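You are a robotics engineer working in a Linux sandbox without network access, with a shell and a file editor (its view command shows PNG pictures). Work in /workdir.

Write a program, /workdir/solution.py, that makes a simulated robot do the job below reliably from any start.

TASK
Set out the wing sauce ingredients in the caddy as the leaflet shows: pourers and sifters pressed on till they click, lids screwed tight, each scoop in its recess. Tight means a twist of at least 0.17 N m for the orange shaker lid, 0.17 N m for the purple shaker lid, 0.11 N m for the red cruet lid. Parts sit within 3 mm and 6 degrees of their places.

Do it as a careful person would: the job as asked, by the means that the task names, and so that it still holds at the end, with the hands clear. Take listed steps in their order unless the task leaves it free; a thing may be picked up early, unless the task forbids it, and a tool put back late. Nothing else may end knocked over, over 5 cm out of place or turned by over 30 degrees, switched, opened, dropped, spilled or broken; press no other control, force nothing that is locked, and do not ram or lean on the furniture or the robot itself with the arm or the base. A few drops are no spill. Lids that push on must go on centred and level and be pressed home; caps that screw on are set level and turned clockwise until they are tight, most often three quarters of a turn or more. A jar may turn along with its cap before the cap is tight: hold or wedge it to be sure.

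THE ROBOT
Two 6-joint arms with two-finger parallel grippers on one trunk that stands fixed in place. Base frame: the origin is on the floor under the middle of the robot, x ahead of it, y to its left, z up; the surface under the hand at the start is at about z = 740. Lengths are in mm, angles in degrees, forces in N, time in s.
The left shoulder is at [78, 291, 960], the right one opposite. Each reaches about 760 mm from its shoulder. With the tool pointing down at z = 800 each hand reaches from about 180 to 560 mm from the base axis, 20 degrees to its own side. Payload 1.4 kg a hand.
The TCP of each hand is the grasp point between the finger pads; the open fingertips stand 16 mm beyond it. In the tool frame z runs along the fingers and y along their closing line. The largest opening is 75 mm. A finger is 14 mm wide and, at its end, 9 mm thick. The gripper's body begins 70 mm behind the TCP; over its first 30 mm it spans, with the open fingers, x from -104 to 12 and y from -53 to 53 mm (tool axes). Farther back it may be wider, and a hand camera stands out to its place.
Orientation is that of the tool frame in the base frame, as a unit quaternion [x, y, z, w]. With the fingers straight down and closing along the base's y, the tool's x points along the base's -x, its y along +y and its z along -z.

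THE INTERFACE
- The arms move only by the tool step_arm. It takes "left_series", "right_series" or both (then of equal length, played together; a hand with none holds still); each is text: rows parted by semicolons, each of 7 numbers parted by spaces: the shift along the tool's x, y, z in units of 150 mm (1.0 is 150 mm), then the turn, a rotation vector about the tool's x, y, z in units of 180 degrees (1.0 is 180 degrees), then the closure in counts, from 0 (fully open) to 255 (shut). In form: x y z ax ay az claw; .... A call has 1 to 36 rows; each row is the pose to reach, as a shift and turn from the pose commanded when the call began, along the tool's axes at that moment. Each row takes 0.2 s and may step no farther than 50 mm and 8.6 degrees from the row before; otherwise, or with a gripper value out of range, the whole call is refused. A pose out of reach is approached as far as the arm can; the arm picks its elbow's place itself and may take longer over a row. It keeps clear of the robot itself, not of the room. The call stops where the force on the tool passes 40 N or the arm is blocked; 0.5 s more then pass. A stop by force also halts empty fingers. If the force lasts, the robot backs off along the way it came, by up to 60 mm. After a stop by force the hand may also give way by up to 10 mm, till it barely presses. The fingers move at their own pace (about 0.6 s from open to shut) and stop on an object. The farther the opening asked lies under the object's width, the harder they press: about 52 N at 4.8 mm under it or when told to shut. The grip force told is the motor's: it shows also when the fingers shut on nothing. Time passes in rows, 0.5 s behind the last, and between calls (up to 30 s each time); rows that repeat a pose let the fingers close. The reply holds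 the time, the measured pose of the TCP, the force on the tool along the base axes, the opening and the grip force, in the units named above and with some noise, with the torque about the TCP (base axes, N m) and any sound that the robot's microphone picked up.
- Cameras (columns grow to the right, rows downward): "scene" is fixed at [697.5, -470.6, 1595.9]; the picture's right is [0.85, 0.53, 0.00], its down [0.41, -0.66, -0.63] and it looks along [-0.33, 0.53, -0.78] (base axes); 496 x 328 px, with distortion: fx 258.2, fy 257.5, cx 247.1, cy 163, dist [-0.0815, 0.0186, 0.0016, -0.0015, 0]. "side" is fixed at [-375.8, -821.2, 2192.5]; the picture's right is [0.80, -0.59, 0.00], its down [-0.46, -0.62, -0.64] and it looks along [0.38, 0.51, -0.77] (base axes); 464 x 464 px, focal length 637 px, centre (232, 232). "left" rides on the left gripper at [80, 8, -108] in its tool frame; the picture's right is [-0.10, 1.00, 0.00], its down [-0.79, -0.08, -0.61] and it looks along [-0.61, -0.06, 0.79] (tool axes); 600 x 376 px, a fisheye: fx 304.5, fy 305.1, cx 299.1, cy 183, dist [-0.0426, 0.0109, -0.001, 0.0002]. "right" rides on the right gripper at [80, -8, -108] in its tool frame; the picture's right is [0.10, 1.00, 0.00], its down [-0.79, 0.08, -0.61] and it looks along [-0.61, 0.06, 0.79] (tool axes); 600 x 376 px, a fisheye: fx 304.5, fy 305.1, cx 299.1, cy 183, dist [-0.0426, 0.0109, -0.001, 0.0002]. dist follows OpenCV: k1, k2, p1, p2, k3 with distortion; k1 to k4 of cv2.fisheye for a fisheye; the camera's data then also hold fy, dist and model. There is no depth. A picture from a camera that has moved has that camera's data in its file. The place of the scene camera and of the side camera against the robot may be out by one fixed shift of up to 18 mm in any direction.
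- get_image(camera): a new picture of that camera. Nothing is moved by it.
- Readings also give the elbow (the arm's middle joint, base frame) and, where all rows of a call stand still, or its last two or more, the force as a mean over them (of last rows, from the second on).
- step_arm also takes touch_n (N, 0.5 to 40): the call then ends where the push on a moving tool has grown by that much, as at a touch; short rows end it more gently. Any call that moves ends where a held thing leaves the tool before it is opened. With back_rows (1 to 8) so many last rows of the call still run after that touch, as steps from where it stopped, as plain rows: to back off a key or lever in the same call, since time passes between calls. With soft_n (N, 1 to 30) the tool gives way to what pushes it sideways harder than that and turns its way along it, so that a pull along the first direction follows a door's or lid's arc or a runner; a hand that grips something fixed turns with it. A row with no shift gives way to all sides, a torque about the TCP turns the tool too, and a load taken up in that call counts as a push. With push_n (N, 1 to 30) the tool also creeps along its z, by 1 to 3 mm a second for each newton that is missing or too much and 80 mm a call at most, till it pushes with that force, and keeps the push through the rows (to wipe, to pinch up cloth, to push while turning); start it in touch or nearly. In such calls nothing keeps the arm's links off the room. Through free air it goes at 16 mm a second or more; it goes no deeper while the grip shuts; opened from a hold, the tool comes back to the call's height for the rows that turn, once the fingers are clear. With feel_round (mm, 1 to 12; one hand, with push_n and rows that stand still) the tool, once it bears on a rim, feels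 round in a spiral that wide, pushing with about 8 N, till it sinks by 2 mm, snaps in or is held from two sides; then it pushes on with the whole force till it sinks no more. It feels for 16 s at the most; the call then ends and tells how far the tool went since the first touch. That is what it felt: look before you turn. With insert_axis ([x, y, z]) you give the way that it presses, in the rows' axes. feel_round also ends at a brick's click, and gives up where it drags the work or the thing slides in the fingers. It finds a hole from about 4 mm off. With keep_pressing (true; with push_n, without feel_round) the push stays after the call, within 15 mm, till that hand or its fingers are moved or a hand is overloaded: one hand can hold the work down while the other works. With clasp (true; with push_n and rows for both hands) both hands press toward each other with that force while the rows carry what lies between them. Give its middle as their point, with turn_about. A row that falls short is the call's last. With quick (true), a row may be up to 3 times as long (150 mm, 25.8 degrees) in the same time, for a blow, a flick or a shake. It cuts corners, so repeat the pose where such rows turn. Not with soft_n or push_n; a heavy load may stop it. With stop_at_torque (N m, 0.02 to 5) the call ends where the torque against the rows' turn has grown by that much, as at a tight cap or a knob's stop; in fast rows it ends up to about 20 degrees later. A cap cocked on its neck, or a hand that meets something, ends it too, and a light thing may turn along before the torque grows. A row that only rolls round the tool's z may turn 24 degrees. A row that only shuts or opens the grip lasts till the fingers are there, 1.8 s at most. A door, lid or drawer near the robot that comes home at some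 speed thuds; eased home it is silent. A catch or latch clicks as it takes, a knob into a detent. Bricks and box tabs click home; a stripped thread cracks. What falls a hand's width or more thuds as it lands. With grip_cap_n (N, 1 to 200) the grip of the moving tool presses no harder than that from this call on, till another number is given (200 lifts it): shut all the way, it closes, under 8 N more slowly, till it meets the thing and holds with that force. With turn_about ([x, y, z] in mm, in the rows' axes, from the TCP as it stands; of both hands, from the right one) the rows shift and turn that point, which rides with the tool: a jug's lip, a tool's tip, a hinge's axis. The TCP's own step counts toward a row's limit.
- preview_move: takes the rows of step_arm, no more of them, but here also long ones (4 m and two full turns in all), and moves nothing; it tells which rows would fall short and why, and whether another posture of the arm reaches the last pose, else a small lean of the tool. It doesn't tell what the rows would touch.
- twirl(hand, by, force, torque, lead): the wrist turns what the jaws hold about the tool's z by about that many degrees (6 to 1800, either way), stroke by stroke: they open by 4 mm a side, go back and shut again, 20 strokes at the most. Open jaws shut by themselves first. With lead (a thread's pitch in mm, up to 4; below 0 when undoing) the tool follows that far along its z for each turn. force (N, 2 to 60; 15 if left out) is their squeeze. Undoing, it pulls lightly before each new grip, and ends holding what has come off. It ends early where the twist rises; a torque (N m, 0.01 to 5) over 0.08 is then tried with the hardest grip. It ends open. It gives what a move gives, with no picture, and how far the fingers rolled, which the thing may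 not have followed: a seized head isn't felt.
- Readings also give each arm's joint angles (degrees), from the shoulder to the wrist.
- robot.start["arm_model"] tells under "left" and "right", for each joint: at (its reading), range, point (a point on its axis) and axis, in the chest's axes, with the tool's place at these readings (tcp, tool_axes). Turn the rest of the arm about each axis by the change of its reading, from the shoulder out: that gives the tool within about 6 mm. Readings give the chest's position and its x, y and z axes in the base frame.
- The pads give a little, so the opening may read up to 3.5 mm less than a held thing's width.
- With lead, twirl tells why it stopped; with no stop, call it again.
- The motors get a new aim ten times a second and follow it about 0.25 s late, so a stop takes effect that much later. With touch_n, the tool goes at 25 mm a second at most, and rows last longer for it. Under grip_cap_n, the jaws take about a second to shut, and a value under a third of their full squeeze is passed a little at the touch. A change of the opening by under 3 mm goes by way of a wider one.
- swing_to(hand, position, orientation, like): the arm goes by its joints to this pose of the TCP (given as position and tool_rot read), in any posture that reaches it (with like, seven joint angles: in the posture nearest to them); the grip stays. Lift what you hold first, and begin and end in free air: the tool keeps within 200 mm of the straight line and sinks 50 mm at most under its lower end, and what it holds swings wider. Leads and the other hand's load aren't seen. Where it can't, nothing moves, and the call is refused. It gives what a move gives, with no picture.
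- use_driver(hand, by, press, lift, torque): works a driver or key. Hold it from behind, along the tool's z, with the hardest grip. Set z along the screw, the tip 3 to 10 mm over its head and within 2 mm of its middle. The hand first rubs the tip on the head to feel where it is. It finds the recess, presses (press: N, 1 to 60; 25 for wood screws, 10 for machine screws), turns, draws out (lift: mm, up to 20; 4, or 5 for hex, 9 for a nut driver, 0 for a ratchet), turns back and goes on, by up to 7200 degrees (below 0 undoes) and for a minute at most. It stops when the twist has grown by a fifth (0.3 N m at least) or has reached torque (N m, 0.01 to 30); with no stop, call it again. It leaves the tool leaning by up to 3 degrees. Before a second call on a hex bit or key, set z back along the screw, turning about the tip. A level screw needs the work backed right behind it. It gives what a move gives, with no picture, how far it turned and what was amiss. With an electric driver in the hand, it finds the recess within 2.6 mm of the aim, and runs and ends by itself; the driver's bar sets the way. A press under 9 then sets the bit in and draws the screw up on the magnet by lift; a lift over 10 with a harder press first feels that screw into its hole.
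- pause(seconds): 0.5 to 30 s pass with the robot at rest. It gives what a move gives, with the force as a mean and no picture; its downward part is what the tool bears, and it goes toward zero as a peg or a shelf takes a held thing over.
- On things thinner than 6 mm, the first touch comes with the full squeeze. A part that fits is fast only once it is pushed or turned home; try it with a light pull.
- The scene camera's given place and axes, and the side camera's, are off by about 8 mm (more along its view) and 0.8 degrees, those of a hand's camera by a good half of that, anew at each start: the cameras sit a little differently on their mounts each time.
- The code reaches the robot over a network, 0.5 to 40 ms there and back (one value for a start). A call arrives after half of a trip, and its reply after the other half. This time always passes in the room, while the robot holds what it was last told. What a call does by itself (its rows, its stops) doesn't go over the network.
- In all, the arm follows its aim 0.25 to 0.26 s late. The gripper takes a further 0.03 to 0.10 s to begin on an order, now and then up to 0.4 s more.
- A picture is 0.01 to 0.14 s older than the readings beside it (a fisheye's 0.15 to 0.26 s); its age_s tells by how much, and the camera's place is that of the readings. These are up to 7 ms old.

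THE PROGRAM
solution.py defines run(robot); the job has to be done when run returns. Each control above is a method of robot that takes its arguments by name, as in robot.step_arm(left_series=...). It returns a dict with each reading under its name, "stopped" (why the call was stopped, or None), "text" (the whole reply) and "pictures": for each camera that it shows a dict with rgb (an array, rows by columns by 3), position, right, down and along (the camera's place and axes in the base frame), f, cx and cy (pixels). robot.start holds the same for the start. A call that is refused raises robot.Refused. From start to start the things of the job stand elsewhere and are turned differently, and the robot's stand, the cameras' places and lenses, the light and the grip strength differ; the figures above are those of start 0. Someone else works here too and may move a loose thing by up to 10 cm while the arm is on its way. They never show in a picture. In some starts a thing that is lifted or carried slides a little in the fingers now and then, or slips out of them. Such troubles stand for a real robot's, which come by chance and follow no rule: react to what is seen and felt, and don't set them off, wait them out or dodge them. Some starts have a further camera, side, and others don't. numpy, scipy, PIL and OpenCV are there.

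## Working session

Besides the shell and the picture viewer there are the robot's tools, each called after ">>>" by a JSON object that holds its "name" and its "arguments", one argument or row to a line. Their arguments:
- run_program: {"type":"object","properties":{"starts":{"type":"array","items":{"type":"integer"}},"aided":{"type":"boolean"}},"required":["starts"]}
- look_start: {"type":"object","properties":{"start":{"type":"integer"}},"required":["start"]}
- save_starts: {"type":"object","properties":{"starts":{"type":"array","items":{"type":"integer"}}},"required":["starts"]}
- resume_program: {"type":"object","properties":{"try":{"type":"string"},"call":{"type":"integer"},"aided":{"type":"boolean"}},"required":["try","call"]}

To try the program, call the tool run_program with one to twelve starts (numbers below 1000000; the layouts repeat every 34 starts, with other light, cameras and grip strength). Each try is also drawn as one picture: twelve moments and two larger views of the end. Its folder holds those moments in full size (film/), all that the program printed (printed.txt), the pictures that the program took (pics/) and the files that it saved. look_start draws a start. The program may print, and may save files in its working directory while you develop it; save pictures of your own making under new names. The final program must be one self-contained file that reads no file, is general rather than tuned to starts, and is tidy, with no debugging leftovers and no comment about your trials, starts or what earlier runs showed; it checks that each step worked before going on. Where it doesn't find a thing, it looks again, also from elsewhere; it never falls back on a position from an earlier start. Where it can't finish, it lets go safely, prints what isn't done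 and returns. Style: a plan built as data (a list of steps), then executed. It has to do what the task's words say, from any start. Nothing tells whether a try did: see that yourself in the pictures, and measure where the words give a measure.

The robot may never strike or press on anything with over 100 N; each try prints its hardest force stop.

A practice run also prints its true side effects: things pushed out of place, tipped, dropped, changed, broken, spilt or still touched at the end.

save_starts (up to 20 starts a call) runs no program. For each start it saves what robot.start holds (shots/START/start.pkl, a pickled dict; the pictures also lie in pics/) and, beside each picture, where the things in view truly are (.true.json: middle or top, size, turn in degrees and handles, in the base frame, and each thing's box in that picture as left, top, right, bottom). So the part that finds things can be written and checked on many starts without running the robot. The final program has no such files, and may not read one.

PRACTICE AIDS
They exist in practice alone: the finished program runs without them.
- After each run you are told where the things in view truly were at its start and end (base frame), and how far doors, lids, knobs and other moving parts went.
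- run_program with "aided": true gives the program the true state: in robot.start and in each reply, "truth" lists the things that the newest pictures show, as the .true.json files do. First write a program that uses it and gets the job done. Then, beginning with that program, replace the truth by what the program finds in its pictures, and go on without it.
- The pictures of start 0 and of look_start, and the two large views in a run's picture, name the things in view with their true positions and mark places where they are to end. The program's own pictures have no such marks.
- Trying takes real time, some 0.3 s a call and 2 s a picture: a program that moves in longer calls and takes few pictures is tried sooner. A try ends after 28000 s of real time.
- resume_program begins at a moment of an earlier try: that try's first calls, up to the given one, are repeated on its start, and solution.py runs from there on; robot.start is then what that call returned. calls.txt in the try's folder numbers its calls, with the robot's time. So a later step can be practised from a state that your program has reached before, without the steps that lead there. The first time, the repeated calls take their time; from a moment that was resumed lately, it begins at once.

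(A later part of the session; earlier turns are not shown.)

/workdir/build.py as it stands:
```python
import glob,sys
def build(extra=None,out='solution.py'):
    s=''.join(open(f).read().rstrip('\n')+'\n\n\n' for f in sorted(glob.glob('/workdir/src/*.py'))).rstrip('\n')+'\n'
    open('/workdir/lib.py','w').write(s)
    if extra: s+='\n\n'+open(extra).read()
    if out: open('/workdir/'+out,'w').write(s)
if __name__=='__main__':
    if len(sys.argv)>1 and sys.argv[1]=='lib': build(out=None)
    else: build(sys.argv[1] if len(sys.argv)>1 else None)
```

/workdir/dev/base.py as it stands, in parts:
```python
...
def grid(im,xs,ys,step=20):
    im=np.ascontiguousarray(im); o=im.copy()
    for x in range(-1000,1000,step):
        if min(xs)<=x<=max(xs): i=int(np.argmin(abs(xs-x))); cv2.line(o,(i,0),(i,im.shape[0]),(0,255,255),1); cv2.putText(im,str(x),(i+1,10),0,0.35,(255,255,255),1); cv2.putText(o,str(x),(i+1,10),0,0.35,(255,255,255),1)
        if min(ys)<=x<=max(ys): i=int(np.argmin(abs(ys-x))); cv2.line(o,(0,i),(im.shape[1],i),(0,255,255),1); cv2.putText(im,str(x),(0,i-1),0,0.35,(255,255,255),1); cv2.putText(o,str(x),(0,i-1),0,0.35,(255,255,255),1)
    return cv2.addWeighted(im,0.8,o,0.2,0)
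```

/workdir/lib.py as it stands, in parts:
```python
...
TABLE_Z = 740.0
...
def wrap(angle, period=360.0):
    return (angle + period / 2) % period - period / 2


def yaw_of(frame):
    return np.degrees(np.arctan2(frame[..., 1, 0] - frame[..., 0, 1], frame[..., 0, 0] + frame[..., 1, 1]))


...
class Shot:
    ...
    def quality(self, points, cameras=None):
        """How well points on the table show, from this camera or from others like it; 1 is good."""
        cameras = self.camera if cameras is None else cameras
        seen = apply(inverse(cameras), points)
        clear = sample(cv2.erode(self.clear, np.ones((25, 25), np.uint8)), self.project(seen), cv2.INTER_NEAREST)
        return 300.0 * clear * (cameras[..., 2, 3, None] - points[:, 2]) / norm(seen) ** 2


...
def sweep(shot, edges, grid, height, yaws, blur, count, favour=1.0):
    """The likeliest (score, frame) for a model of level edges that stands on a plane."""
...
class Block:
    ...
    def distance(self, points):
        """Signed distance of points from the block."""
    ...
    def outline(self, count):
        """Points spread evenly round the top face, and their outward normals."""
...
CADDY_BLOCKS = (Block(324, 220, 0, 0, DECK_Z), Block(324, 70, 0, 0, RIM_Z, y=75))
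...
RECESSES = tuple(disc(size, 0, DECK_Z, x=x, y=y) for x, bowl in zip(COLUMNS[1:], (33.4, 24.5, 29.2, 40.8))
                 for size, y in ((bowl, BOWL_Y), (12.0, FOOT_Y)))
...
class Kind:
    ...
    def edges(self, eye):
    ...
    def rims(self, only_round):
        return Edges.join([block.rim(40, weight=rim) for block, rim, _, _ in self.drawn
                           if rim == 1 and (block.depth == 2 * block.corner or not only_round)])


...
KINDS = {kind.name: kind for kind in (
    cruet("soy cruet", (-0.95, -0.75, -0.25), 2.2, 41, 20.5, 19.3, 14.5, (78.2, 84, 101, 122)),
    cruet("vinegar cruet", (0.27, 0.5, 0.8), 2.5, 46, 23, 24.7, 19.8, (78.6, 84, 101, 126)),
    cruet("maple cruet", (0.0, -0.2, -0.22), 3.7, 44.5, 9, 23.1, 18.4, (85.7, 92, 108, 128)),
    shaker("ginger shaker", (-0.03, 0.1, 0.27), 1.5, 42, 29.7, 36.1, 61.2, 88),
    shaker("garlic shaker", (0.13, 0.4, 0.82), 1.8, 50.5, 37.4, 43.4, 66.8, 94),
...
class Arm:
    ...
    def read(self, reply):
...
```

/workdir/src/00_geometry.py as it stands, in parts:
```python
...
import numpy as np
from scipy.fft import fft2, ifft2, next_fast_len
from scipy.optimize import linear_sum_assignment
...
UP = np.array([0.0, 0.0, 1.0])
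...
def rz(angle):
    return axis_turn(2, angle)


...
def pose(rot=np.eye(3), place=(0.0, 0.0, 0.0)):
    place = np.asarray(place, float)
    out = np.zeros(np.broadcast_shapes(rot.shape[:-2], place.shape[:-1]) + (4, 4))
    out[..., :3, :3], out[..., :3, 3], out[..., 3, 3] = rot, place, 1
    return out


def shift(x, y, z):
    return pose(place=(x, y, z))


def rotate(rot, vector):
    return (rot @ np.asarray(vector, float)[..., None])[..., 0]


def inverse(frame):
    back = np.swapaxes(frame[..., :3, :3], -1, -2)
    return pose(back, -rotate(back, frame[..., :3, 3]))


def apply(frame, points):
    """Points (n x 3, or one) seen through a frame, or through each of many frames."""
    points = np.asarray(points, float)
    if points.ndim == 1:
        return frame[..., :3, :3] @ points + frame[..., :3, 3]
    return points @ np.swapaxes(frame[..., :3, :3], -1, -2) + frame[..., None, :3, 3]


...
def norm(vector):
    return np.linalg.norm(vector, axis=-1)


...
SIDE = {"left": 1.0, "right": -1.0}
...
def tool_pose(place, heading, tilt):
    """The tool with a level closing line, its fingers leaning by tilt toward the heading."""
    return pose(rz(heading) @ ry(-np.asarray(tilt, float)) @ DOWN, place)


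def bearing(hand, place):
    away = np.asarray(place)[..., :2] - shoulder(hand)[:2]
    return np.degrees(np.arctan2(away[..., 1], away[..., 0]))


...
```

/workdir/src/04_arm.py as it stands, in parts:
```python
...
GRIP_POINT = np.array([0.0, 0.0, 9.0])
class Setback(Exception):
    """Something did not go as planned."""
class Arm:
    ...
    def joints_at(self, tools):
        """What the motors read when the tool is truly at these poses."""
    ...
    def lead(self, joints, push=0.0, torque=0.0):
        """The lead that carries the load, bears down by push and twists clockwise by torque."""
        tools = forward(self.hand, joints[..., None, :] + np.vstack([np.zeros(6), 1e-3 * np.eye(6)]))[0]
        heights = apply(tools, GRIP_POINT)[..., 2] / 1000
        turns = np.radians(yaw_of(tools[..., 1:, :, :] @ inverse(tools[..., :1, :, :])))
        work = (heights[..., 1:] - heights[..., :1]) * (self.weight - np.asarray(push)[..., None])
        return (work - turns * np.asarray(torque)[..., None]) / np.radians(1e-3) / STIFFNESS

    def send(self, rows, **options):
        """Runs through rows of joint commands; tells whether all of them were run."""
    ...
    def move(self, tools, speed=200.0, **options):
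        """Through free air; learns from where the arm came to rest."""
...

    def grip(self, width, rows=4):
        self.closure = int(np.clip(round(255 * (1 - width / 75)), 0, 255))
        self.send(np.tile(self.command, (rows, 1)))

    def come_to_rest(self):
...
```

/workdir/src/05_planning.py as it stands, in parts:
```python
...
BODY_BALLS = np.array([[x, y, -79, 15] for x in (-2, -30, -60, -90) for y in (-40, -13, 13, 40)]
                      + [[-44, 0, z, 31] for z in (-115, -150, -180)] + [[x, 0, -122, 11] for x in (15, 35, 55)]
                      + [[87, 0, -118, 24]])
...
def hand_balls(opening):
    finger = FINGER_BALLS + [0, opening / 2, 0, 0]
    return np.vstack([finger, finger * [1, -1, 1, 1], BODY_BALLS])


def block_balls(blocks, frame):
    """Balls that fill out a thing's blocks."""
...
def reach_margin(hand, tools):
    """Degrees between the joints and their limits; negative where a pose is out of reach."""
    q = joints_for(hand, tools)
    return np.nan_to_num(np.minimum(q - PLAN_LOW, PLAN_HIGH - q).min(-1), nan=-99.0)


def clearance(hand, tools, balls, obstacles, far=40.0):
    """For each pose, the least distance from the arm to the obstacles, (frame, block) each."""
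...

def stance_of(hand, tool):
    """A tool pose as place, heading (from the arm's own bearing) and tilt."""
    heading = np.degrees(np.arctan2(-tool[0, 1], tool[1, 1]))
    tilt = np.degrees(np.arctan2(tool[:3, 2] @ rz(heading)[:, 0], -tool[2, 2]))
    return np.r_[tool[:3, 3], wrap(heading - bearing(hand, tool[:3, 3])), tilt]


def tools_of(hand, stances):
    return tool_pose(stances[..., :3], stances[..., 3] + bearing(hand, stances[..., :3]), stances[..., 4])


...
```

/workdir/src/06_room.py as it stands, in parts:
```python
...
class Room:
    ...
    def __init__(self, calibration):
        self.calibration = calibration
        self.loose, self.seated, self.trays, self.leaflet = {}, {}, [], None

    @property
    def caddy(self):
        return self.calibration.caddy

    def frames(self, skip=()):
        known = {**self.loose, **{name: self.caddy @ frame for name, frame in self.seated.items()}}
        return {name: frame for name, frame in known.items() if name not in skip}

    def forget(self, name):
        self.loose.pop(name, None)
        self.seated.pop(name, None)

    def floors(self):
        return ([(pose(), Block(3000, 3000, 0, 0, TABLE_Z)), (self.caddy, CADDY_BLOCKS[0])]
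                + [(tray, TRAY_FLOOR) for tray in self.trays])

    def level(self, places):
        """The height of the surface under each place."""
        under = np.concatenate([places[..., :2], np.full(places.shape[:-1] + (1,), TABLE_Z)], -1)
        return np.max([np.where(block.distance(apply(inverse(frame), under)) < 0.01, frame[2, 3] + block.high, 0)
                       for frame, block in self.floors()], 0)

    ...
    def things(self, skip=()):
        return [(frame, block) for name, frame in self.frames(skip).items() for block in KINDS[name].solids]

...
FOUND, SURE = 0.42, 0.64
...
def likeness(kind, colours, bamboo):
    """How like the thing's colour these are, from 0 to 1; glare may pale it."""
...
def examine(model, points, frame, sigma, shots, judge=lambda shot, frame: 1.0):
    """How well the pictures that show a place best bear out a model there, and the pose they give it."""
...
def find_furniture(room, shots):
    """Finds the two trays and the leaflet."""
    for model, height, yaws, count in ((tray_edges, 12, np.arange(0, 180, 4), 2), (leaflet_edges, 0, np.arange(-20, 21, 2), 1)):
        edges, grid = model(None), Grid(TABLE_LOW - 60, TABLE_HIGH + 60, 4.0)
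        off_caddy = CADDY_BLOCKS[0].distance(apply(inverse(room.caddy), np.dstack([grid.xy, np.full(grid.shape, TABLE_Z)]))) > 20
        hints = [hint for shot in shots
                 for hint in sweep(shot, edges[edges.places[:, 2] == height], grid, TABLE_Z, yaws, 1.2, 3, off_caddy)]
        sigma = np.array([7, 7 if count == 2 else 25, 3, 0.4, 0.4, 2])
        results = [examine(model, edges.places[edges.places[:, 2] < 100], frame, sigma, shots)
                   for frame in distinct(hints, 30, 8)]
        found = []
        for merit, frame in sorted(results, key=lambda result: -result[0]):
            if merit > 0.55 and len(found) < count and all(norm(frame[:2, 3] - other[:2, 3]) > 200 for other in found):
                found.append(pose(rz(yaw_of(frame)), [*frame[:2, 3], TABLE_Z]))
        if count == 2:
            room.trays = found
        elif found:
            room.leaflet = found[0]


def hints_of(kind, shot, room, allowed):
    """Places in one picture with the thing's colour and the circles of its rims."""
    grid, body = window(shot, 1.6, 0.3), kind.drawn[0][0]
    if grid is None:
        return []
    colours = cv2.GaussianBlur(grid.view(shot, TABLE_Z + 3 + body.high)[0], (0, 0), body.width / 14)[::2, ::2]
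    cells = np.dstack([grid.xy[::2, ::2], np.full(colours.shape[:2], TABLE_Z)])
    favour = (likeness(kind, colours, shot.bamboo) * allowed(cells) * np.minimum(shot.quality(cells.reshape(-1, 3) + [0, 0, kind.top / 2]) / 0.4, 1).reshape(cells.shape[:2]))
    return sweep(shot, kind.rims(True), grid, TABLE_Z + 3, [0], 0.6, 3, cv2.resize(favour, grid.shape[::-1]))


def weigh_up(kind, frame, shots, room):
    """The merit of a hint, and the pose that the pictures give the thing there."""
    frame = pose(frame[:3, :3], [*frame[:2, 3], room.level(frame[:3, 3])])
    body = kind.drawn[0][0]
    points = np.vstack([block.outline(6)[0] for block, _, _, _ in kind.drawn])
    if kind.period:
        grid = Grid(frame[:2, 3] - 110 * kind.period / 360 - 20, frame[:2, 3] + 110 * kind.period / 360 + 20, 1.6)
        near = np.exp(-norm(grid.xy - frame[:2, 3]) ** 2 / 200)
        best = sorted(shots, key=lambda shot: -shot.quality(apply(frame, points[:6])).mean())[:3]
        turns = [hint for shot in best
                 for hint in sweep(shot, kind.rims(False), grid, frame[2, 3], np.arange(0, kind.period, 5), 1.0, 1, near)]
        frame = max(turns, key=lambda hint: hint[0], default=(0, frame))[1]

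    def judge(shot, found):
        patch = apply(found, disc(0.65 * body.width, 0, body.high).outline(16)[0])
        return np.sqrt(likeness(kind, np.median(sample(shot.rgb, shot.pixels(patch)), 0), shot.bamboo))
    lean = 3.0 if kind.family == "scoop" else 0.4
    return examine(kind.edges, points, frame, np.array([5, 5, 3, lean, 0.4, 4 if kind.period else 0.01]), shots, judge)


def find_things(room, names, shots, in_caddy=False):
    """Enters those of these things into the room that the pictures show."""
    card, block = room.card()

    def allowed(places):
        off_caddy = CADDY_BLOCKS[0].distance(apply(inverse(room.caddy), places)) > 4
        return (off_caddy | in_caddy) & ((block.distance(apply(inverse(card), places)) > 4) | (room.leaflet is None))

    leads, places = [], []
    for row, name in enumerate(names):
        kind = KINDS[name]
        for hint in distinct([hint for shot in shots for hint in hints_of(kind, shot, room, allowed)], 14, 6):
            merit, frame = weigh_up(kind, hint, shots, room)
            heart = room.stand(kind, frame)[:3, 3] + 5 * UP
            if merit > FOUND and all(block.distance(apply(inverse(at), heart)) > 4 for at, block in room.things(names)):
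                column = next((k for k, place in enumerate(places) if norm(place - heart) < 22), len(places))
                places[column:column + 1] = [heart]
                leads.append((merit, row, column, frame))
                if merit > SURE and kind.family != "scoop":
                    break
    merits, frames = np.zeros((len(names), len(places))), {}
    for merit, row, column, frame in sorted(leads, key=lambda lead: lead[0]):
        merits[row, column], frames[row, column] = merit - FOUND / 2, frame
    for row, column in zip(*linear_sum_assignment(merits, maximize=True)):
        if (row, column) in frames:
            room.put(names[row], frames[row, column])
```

View /workdir/view/a.png

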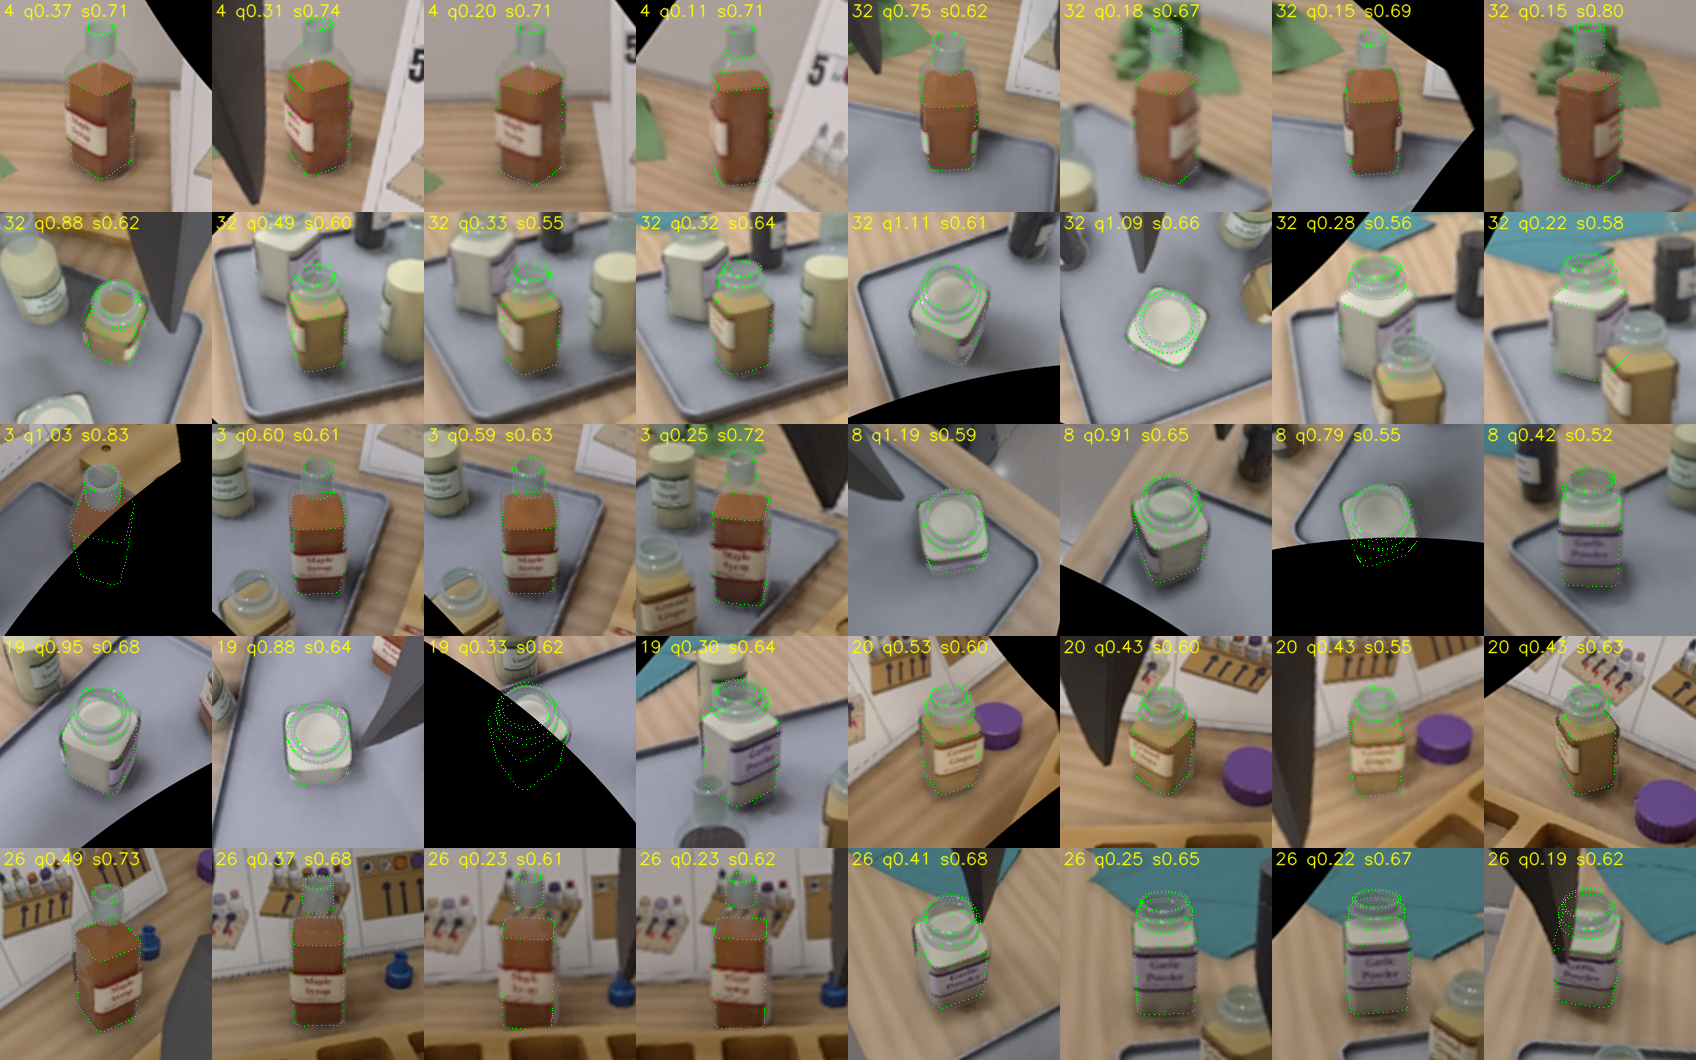

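```bash
cd /workdir; python3 - <<'E'
p='src/06_room.py'; s=open(p).read()
s=s.replace('''    favour = (likeness(kind, colours, shot.bamboo) * allowed(cells) * np.minimum(shot.quality(cells.reshape(-1, 3) + [0, 0, kind.top / 2]) / 0.4, 1).reshape(cells.shape[:2]))
    return sweep(shot, kind.rims(True), grid, TABLE_Z + 3, [0], 0.6, 3, cv2.resize(favour, grid.shape[::-1]))
''','''    quality = shot.quality(cells.reshape(-1, 3) + [0, 0, kind.top / 2]).reshape(cells.shape[:2])
    favour = cv2.resize(likeness(kind, colours, shot.bamboo) * allowed(cells) * np.minimum(quality / 0.4, 1), grid.shape[::-1])
    yaws = np.arange(0, 90, 15) if kind.period == 90 else [0]
    return sweep(shot, kind.rims(len(yaws) == 1), grid, TABLE_Z + 3, yaws, 0.6, 3, favour)
''')
s=s.replace("Places in one picture with the thing's colour and the circles of its rims.","Places in one picture with the thing's colour and its rims.")
s=s.replace('''    if kind.period:
        grid''','''    frames = [frame]
    if kind.period:
        grid''')
s=s.replace('''        frame = max(turns, key=lambda hint: hint[0], default=(0, frame))[1]
''','''        frames = [frame] if kind.period == 90 or not turns else []
        for _, turned in sorted(turns, key=lambda hint: -hint[0]):
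            if len(frames) < 2 and all(abs(wrap(yaw_of(turned) - yaw_of(other), kind.period)) > 10 for other in frames):
                frames.append(turned)
''')
s=s.replace('''    return examine(kind.edges, points, frame, np.array([5, 5, 3, lean, 0.4, 4 if kind.period else 0.01]), shots, judge)
''','''    sigma = np.array([5, 5, 3, lean, 0.4, 4 if kind.period else 0.01])
    return max((examine(kind.edges, points, frame, sigma, shots, judge) for frame in frames), key=lambda found: found[0])
''')
s=s.replace('''        hints = [hint for shot in shots
                 for hint in sweep(shot, edges[''','''        off_caddy &= (count == 2) | (grid.xy[..., 0] > room.caddy[0, 3] + 100)
        hints = [hint for shot in shots
                 for hint in sweep(shot, edges[''')
s=s.replace('if merit > SURE and kind.family != "scoop":','if merit > SURE - 0.08 * (kind.family == "bottle") and kind.family != "scoop":')
open(p,'w').write(s)
E
python3 build.py lib; cd dev; (OMP_NUM_THREADS=1 python3 det.py > /tmp/det.txt 2>&1 &)
```

```text
(no output)
```

```bash
cd /workdir; python3 - <<'E'
p='src/05_planning.py'; s=open(p).read()
a=s.index("def stance_of"); b=s.index("def tools_of")
s=s[:a]+'''def heading_of(tools):
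    return np.degrees(np.arctan2(-tools[..., 0, 1], tools[..., 1, 1]))


def stance_of(hand, tools):
    """Tool poses as place, heading (from the arm's own bearing) and tilt."""
    heading, place = heading_of(tools), tools[..., :3, 3]
    tilt = np.degrees(np.arctan2((tools[..., :3, 2] * rz(heading)[..., 0]).sum(-1), -tools[..., 2, 2]))
    return np.concatenate([place, np.stack([wrap(heading - bearing(hand, place)), tilt], -1)], -1)


'''+s[b:]
open(p,'w').write(s)
p='src/00_geometry.py'; s=open(p).read()
s=s.replace('''def rotate(rot''','''def raised(frame, height):
    return shift(0, 0, height) @ frame


def rotate(rot''')
s=s.replace("from scipy.fft","from numpy.lib.stride_tricks import sliding_window_view\nfrom scipy.fft")
open(p,'w').write(s)
p='src/06_room.py'; s=open(p).read()
s=s.replace('''        self.loose, self.seated, self.trays, self.leaflet = {}, {}, [], None
''','''        self.loose, self.seated, self.missing = {}, {}, {}
        self.trays, self.leaflet, self.vacated = [], None, []
''')
s=s.replace('''        self.loose.pop(name, None)
        self.seated.pop(name, None)
''','''        for known in (self.loose, self.seated, self.missing):
            known.pop(name, None)

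    def lose(self, name, place):
        self.forget(name)
        self.missing[name] = place

    def stack(self, frame):
        """The seated things on one upright with this frame."""
        return [name for name, seat in self.seated.items() if norm((self.caddy @ seat - frame)[:2, 3]) < 15]

    def imagine(self, seats):
        """The room as it will be with these things (name: frame in the caddy) seated too."""
        later = copy(self)
        later.loose = {name: frame for name, frame in self.loose.items() if name not in seats}
        later.seated = {**seats, **self.seated}
        return later
''')
open(p,'w').write(s)
p='src/04_arm.py'; s=open(p).read()
s=s.replace('''    def grip(self, width, rows=4):
        self.closure = int(np.clip(round(255 * (1 - width / 75)), 0, 255))
        self.send(np.tile(self.command, (rows, 1)))
''','''    def stir(self, tool, radius, push):
        """Rubs round a pose in a widening spiral, so that a part finds its hole."""
        count = np.arange(1, 33)
        circles = rotate(rz(45 * count), [radius, 0, 0]) * (0.25 + 0.75 * count[:, None] / 32)
        way = self.joints_at(pose(place=np.vstack([circles, np.zeros((4, 3))])) @ tool)
        self.send(way + self.lead(way, push))

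    def strength(self):
        """The hardest push that the wrist can give here before the arm counts as blocked."""
        return 11.0 / np.abs(self.lead(self.joints, self.weight + 1.0)[3:5]).max()

    def aim_fingers(self, width):
        """The fingers go to this opening with the next move."""
        self.closure = int(np.clip(round(255 * (1 - width / 75)), 0, 255))

    def grip(self, width):
        self.aim_fingers(width)
        self.send(np.tile(self.command, (4, 1)))
''')
open(p,'w').write(s)
E
cat > src/08_holds.py <<'E'
# ---------------------------------------------------------------------------- choosing holds

TILTS = np.array([-20, -10, 0, 10, 20, 26, 32, 37, 41, 45, 48, 52, 57, 62, 67])
SIGHT_BALLS = np.array([[80 * part, 0, 9 - 117 * part, 10 - 6 * part] for part in (0.25, 0.4, 0.55, 0.7)])
DETOUR = 2.5


def grip_pose(point, heading, tilt):
    """The tool with its pads round the upright through a point, and its fingertips level with that point."""
    tool, lean = tool_pose(np.zeros(3), heading, tilt), np.radians(tilt)
    tool[..., :3, 3] = point + 7 * (np.cos(lean) + np.abs(np.sin(lean)))[..., None] * UP - apply(tool, GRIP_POINT)
    return tool


def least_gap(balls, obstacles):
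    return min((block.distance(apply(inverse(frame), balls[:, :3])) - balls[:, 3]).min() for frame, block in obstacles)


@lru_cache(maxsize=None)
class Holds:
    """Every way to hold a thing, as tool poses in its frame. Holds that its symmetry makes alike share a group."""

    def __init__(self, kind):
        rows = np.array([(*point, width, tilt, heading) for point, width, headings in kind.grips
                         for tilt in TILTS for heading in headings or range(0, 360, 10)], float)
        tools = grip_pose(rows[:, :3], rows[:, 5], rows[:, 4])
        fits = [least_gap(hand_balls(width + 1.2), [(inverse(tool), block) for block in kind.solids]) > -0.3
                for tool, width in zip(tools, rows[:, 3])]
        rows, self.tools = rows[fits], tools[fits]
        self.points, self.widths = rows[:, :3], rows[:, 3]
        self.openings = self.widths + (16 if kind.family == "bottle" else 11)
        self.rises = kind.top - self.points[:, 2] + 25
        self.costs = 1.2 * (self.widths > self.widths.min())
        self.groups = np.unique(np.c_[rows[:, :5], rows[:, 5] % (kind.period or 1)], axis=0, return_inverse=True)[1].ravel()

    def leg(self, taking, leaving):
        """The cost of each hold (last axis) for taking the thing up at one place and leaving it at another."""
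        best = np.full((self.groups.max() + 1,) + leaving.shape[:-1], np.inf)
        np.minimum.at(best, self.groups, leaving.T)
        return taking + best[self.groups].T


def strain(room, hand, tools, openings, skip, pressing=False):
    """How awkward each tool pose is; infinite where the arm can't take it."""
    reach = np.minimum(reach_margin(hand, tools), reach_margin(hand, raised(tools, 50)))
    costs, openings = np.full(len(tools), np.inf), np.broadcast_to(openings, len(tools))
    for opening in np.unique(openings[reach > -3.5]):
        chosen = (reach > -3.5) & (openings == opening)
        able, balls = tools[chosen], hand_balls(opening)
        tips = np.median(apply(able, balls[:2, :3])[..., 2].min(1)) - balls[0, 3]
        steps = [(frame, block) for frame, block in room.floors() if frame[2, 3] + block.high > tips + 5]
        gap = np.minimum(clearance(hand, able, balls, room.walls(skip) + steps, 25.0),
                         clearance(hand, able, BODY_BALLS, room.floors(), 25.0) + 2)
        sight = clearance(hand, able, SIGHT_BALLS, room.things(skip) + [(room.caddy, CADDY_BLOCKS[1])], 0.0)
        heading, tilt = stance_of(hand, able)[:, 3:].T
        costs[chosen] = (np.where(gap > 1, 50 / (np.abs(gap) + 2) ** 2, np.inf) + 1.5 * np.clip(-sight / 8, 0, 1)
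                         + (np.maximum(6 - reach[chosen], 0) / 8) ** 2 + 0.3 * (heading / 90) ** 2
                         + (1.5 if pressing else 0.6) * ((tilt - 8) / 45) ** 2)
    return costs


def hold_costs(room, name, frame, pressing=False, hands=SIDE):
    """For each hand, the cost of each hold on a thing that stands at this frame."""
    holds, skip = Holds(KINDS[name]), [name] + room.stack(frame)
    return np.array([strain(room, hand, frame @ holds.tools, holds.openings, skip, pressing) + holds.costs
                     for hand in hands])


def free_spots(room, name, rng):
    """Frames at which a thing can wait: on the deck, on the trays, or where another one stood."""
    kind, walls = KINDS[name], room.walls([name])
    recesses = [(room.caddy, block) for block in RECESSES]
    feet = np.vstack([replace(block, high=-1).outline(8)[0] for block in kind.solids if block.low == 0])
    areas = [apply(room.caddy, rng.uniform([-140, -70, 0], [140, -10, 0], (250, 3)))]
    areas += [apply(tray, rng.uniform([-130, -90, 0], [130, 90, 0], (60, 3))) for tray in room.trays]
    if kind.family != "scoop" and room.vacated:
        areas.append(np.array(room.vacated))
    spots = []
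    for places, most in zip(areas, (20, 10, 10, 6)):
        found = []
        for place in places:
            frame = pose(rz(rng.uniform(0, kind.period)), [*place[:2], room.level(place)])
            under = apply(frame, feet)
            if (len(found) < most and (room.level(under) == frame[2, 3]).all()
                    and least_gap(np.c_[under, np.zeros(len(under))], recesses) > 4
                    and least_gap(block_balls(kind.solids, frame), walls) > 10):
                found.append(frame)
        spots += found
    return spots


def choose_way(room, name, leaving, rng, later=None):
    """The cheapest (cost, hand, spot) to get a thing to where its holds cost this much.

    spot is where it has to be set down on the way, or None. With later, it waits there till the room is like that.
    """
    holds, taking = Holds(KINDS[name]), hold_costs(room, name, room.frames()[name])
    direct = holds.leg(taking, leaving).min(1) + (np.inf if later else 0)
    best = direct.min(), list(SIDE)[direct.argmin()], None
    if best[0] > DETOUR + 2:
        for spot in free_spots(room, name, rng):
            there = hold_costs(room, name, spot)
            first = holds.leg(taking, there).min(1)
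            if first.min() + DETOUR < best[0]:
                cost = first.min() + DETOUR + holds.leg(hold_costs(later, name, spot) if later else there, leaving).min()
                if cost < best[0]:
                    best = cost, list(SIDE)[first.argmin()], spot
    return best


def choose_strokes(room, name, rng, doubt):
    """The cheapest (cost, hand, tilt, first heading, last heading) for turning a seated lid clockwise."""
    kind, frame = KINDS[name], room.frames()[name]
    point, best = apply(frame, kind.grips[0][0]), (np.inf,)
    for hand in SIDE:
        headings = bearing(hand, point) + np.arange(-100, 101, 5)
        tools = grip_pose(point, *np.meshgrid(headings, TILTS))
        costs = strain(room, hand, tools.reshape(-1, 4, 4), kind.grips[0][1] + 11, room.stack(frame), True)
        for span in (20, 30, 40, 60, 80, 100, 120):
            worst = sliding_window_view(costs.reshape(len(TILTS), -1), span // 5 + 1, 1).max(-1) + 80 / span
            worst += rng.uniform(0, doubt, worst.shape)
            row, column = np.unravel_index(worst.argmin(), worst.shape)
            best = min(best, (worst.min(), hand, TILTS[row], headings[column] + span, headings[column]))
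    if not np.isfinite(best[0]):
        raise Setback("no hand can turn it")
    return best
E
cat /tmp/det.txt
```

```text
soy       vinegar   maple     ginger    garlic    blue      beige     yellow    white     red       orange    purple    1/2tsp    tsp       1/2tbsp   tbsp
start 0 9s 61s trays 2 leaf [616. 121.  -0.]
72/ 0( 3) 71/ 0( 3) 70/ 0( 6) 66/ 0( 5) 66/ 0( 7) 67/ 0( 2) 72/ 0( 1) 77/ 0( 2) 80/ 0( 2) 73/ 0( 0) 86/ 0( 2) 84/ 0( 2) 69/52( 2) 60/60( 2) 68/53( 4) 58/42( 4) 
start 4 9s 59s trays 2 leaf [672. 234.  -3.]
70/ 0( 0) 69/ 0( 1) 69/ 0( 8) 61/ 0( 2) 62/ 0( 4) 69/ 0( 1) 67/ 0( 3) 84/ 0( 2) 78/ 0( 2) 75/ 0( 0) 86/ 0( 0) 79/ 0( 0) 72/58( 1) 66/57( 3) 63/56( 1) 68/49( 1) 
```

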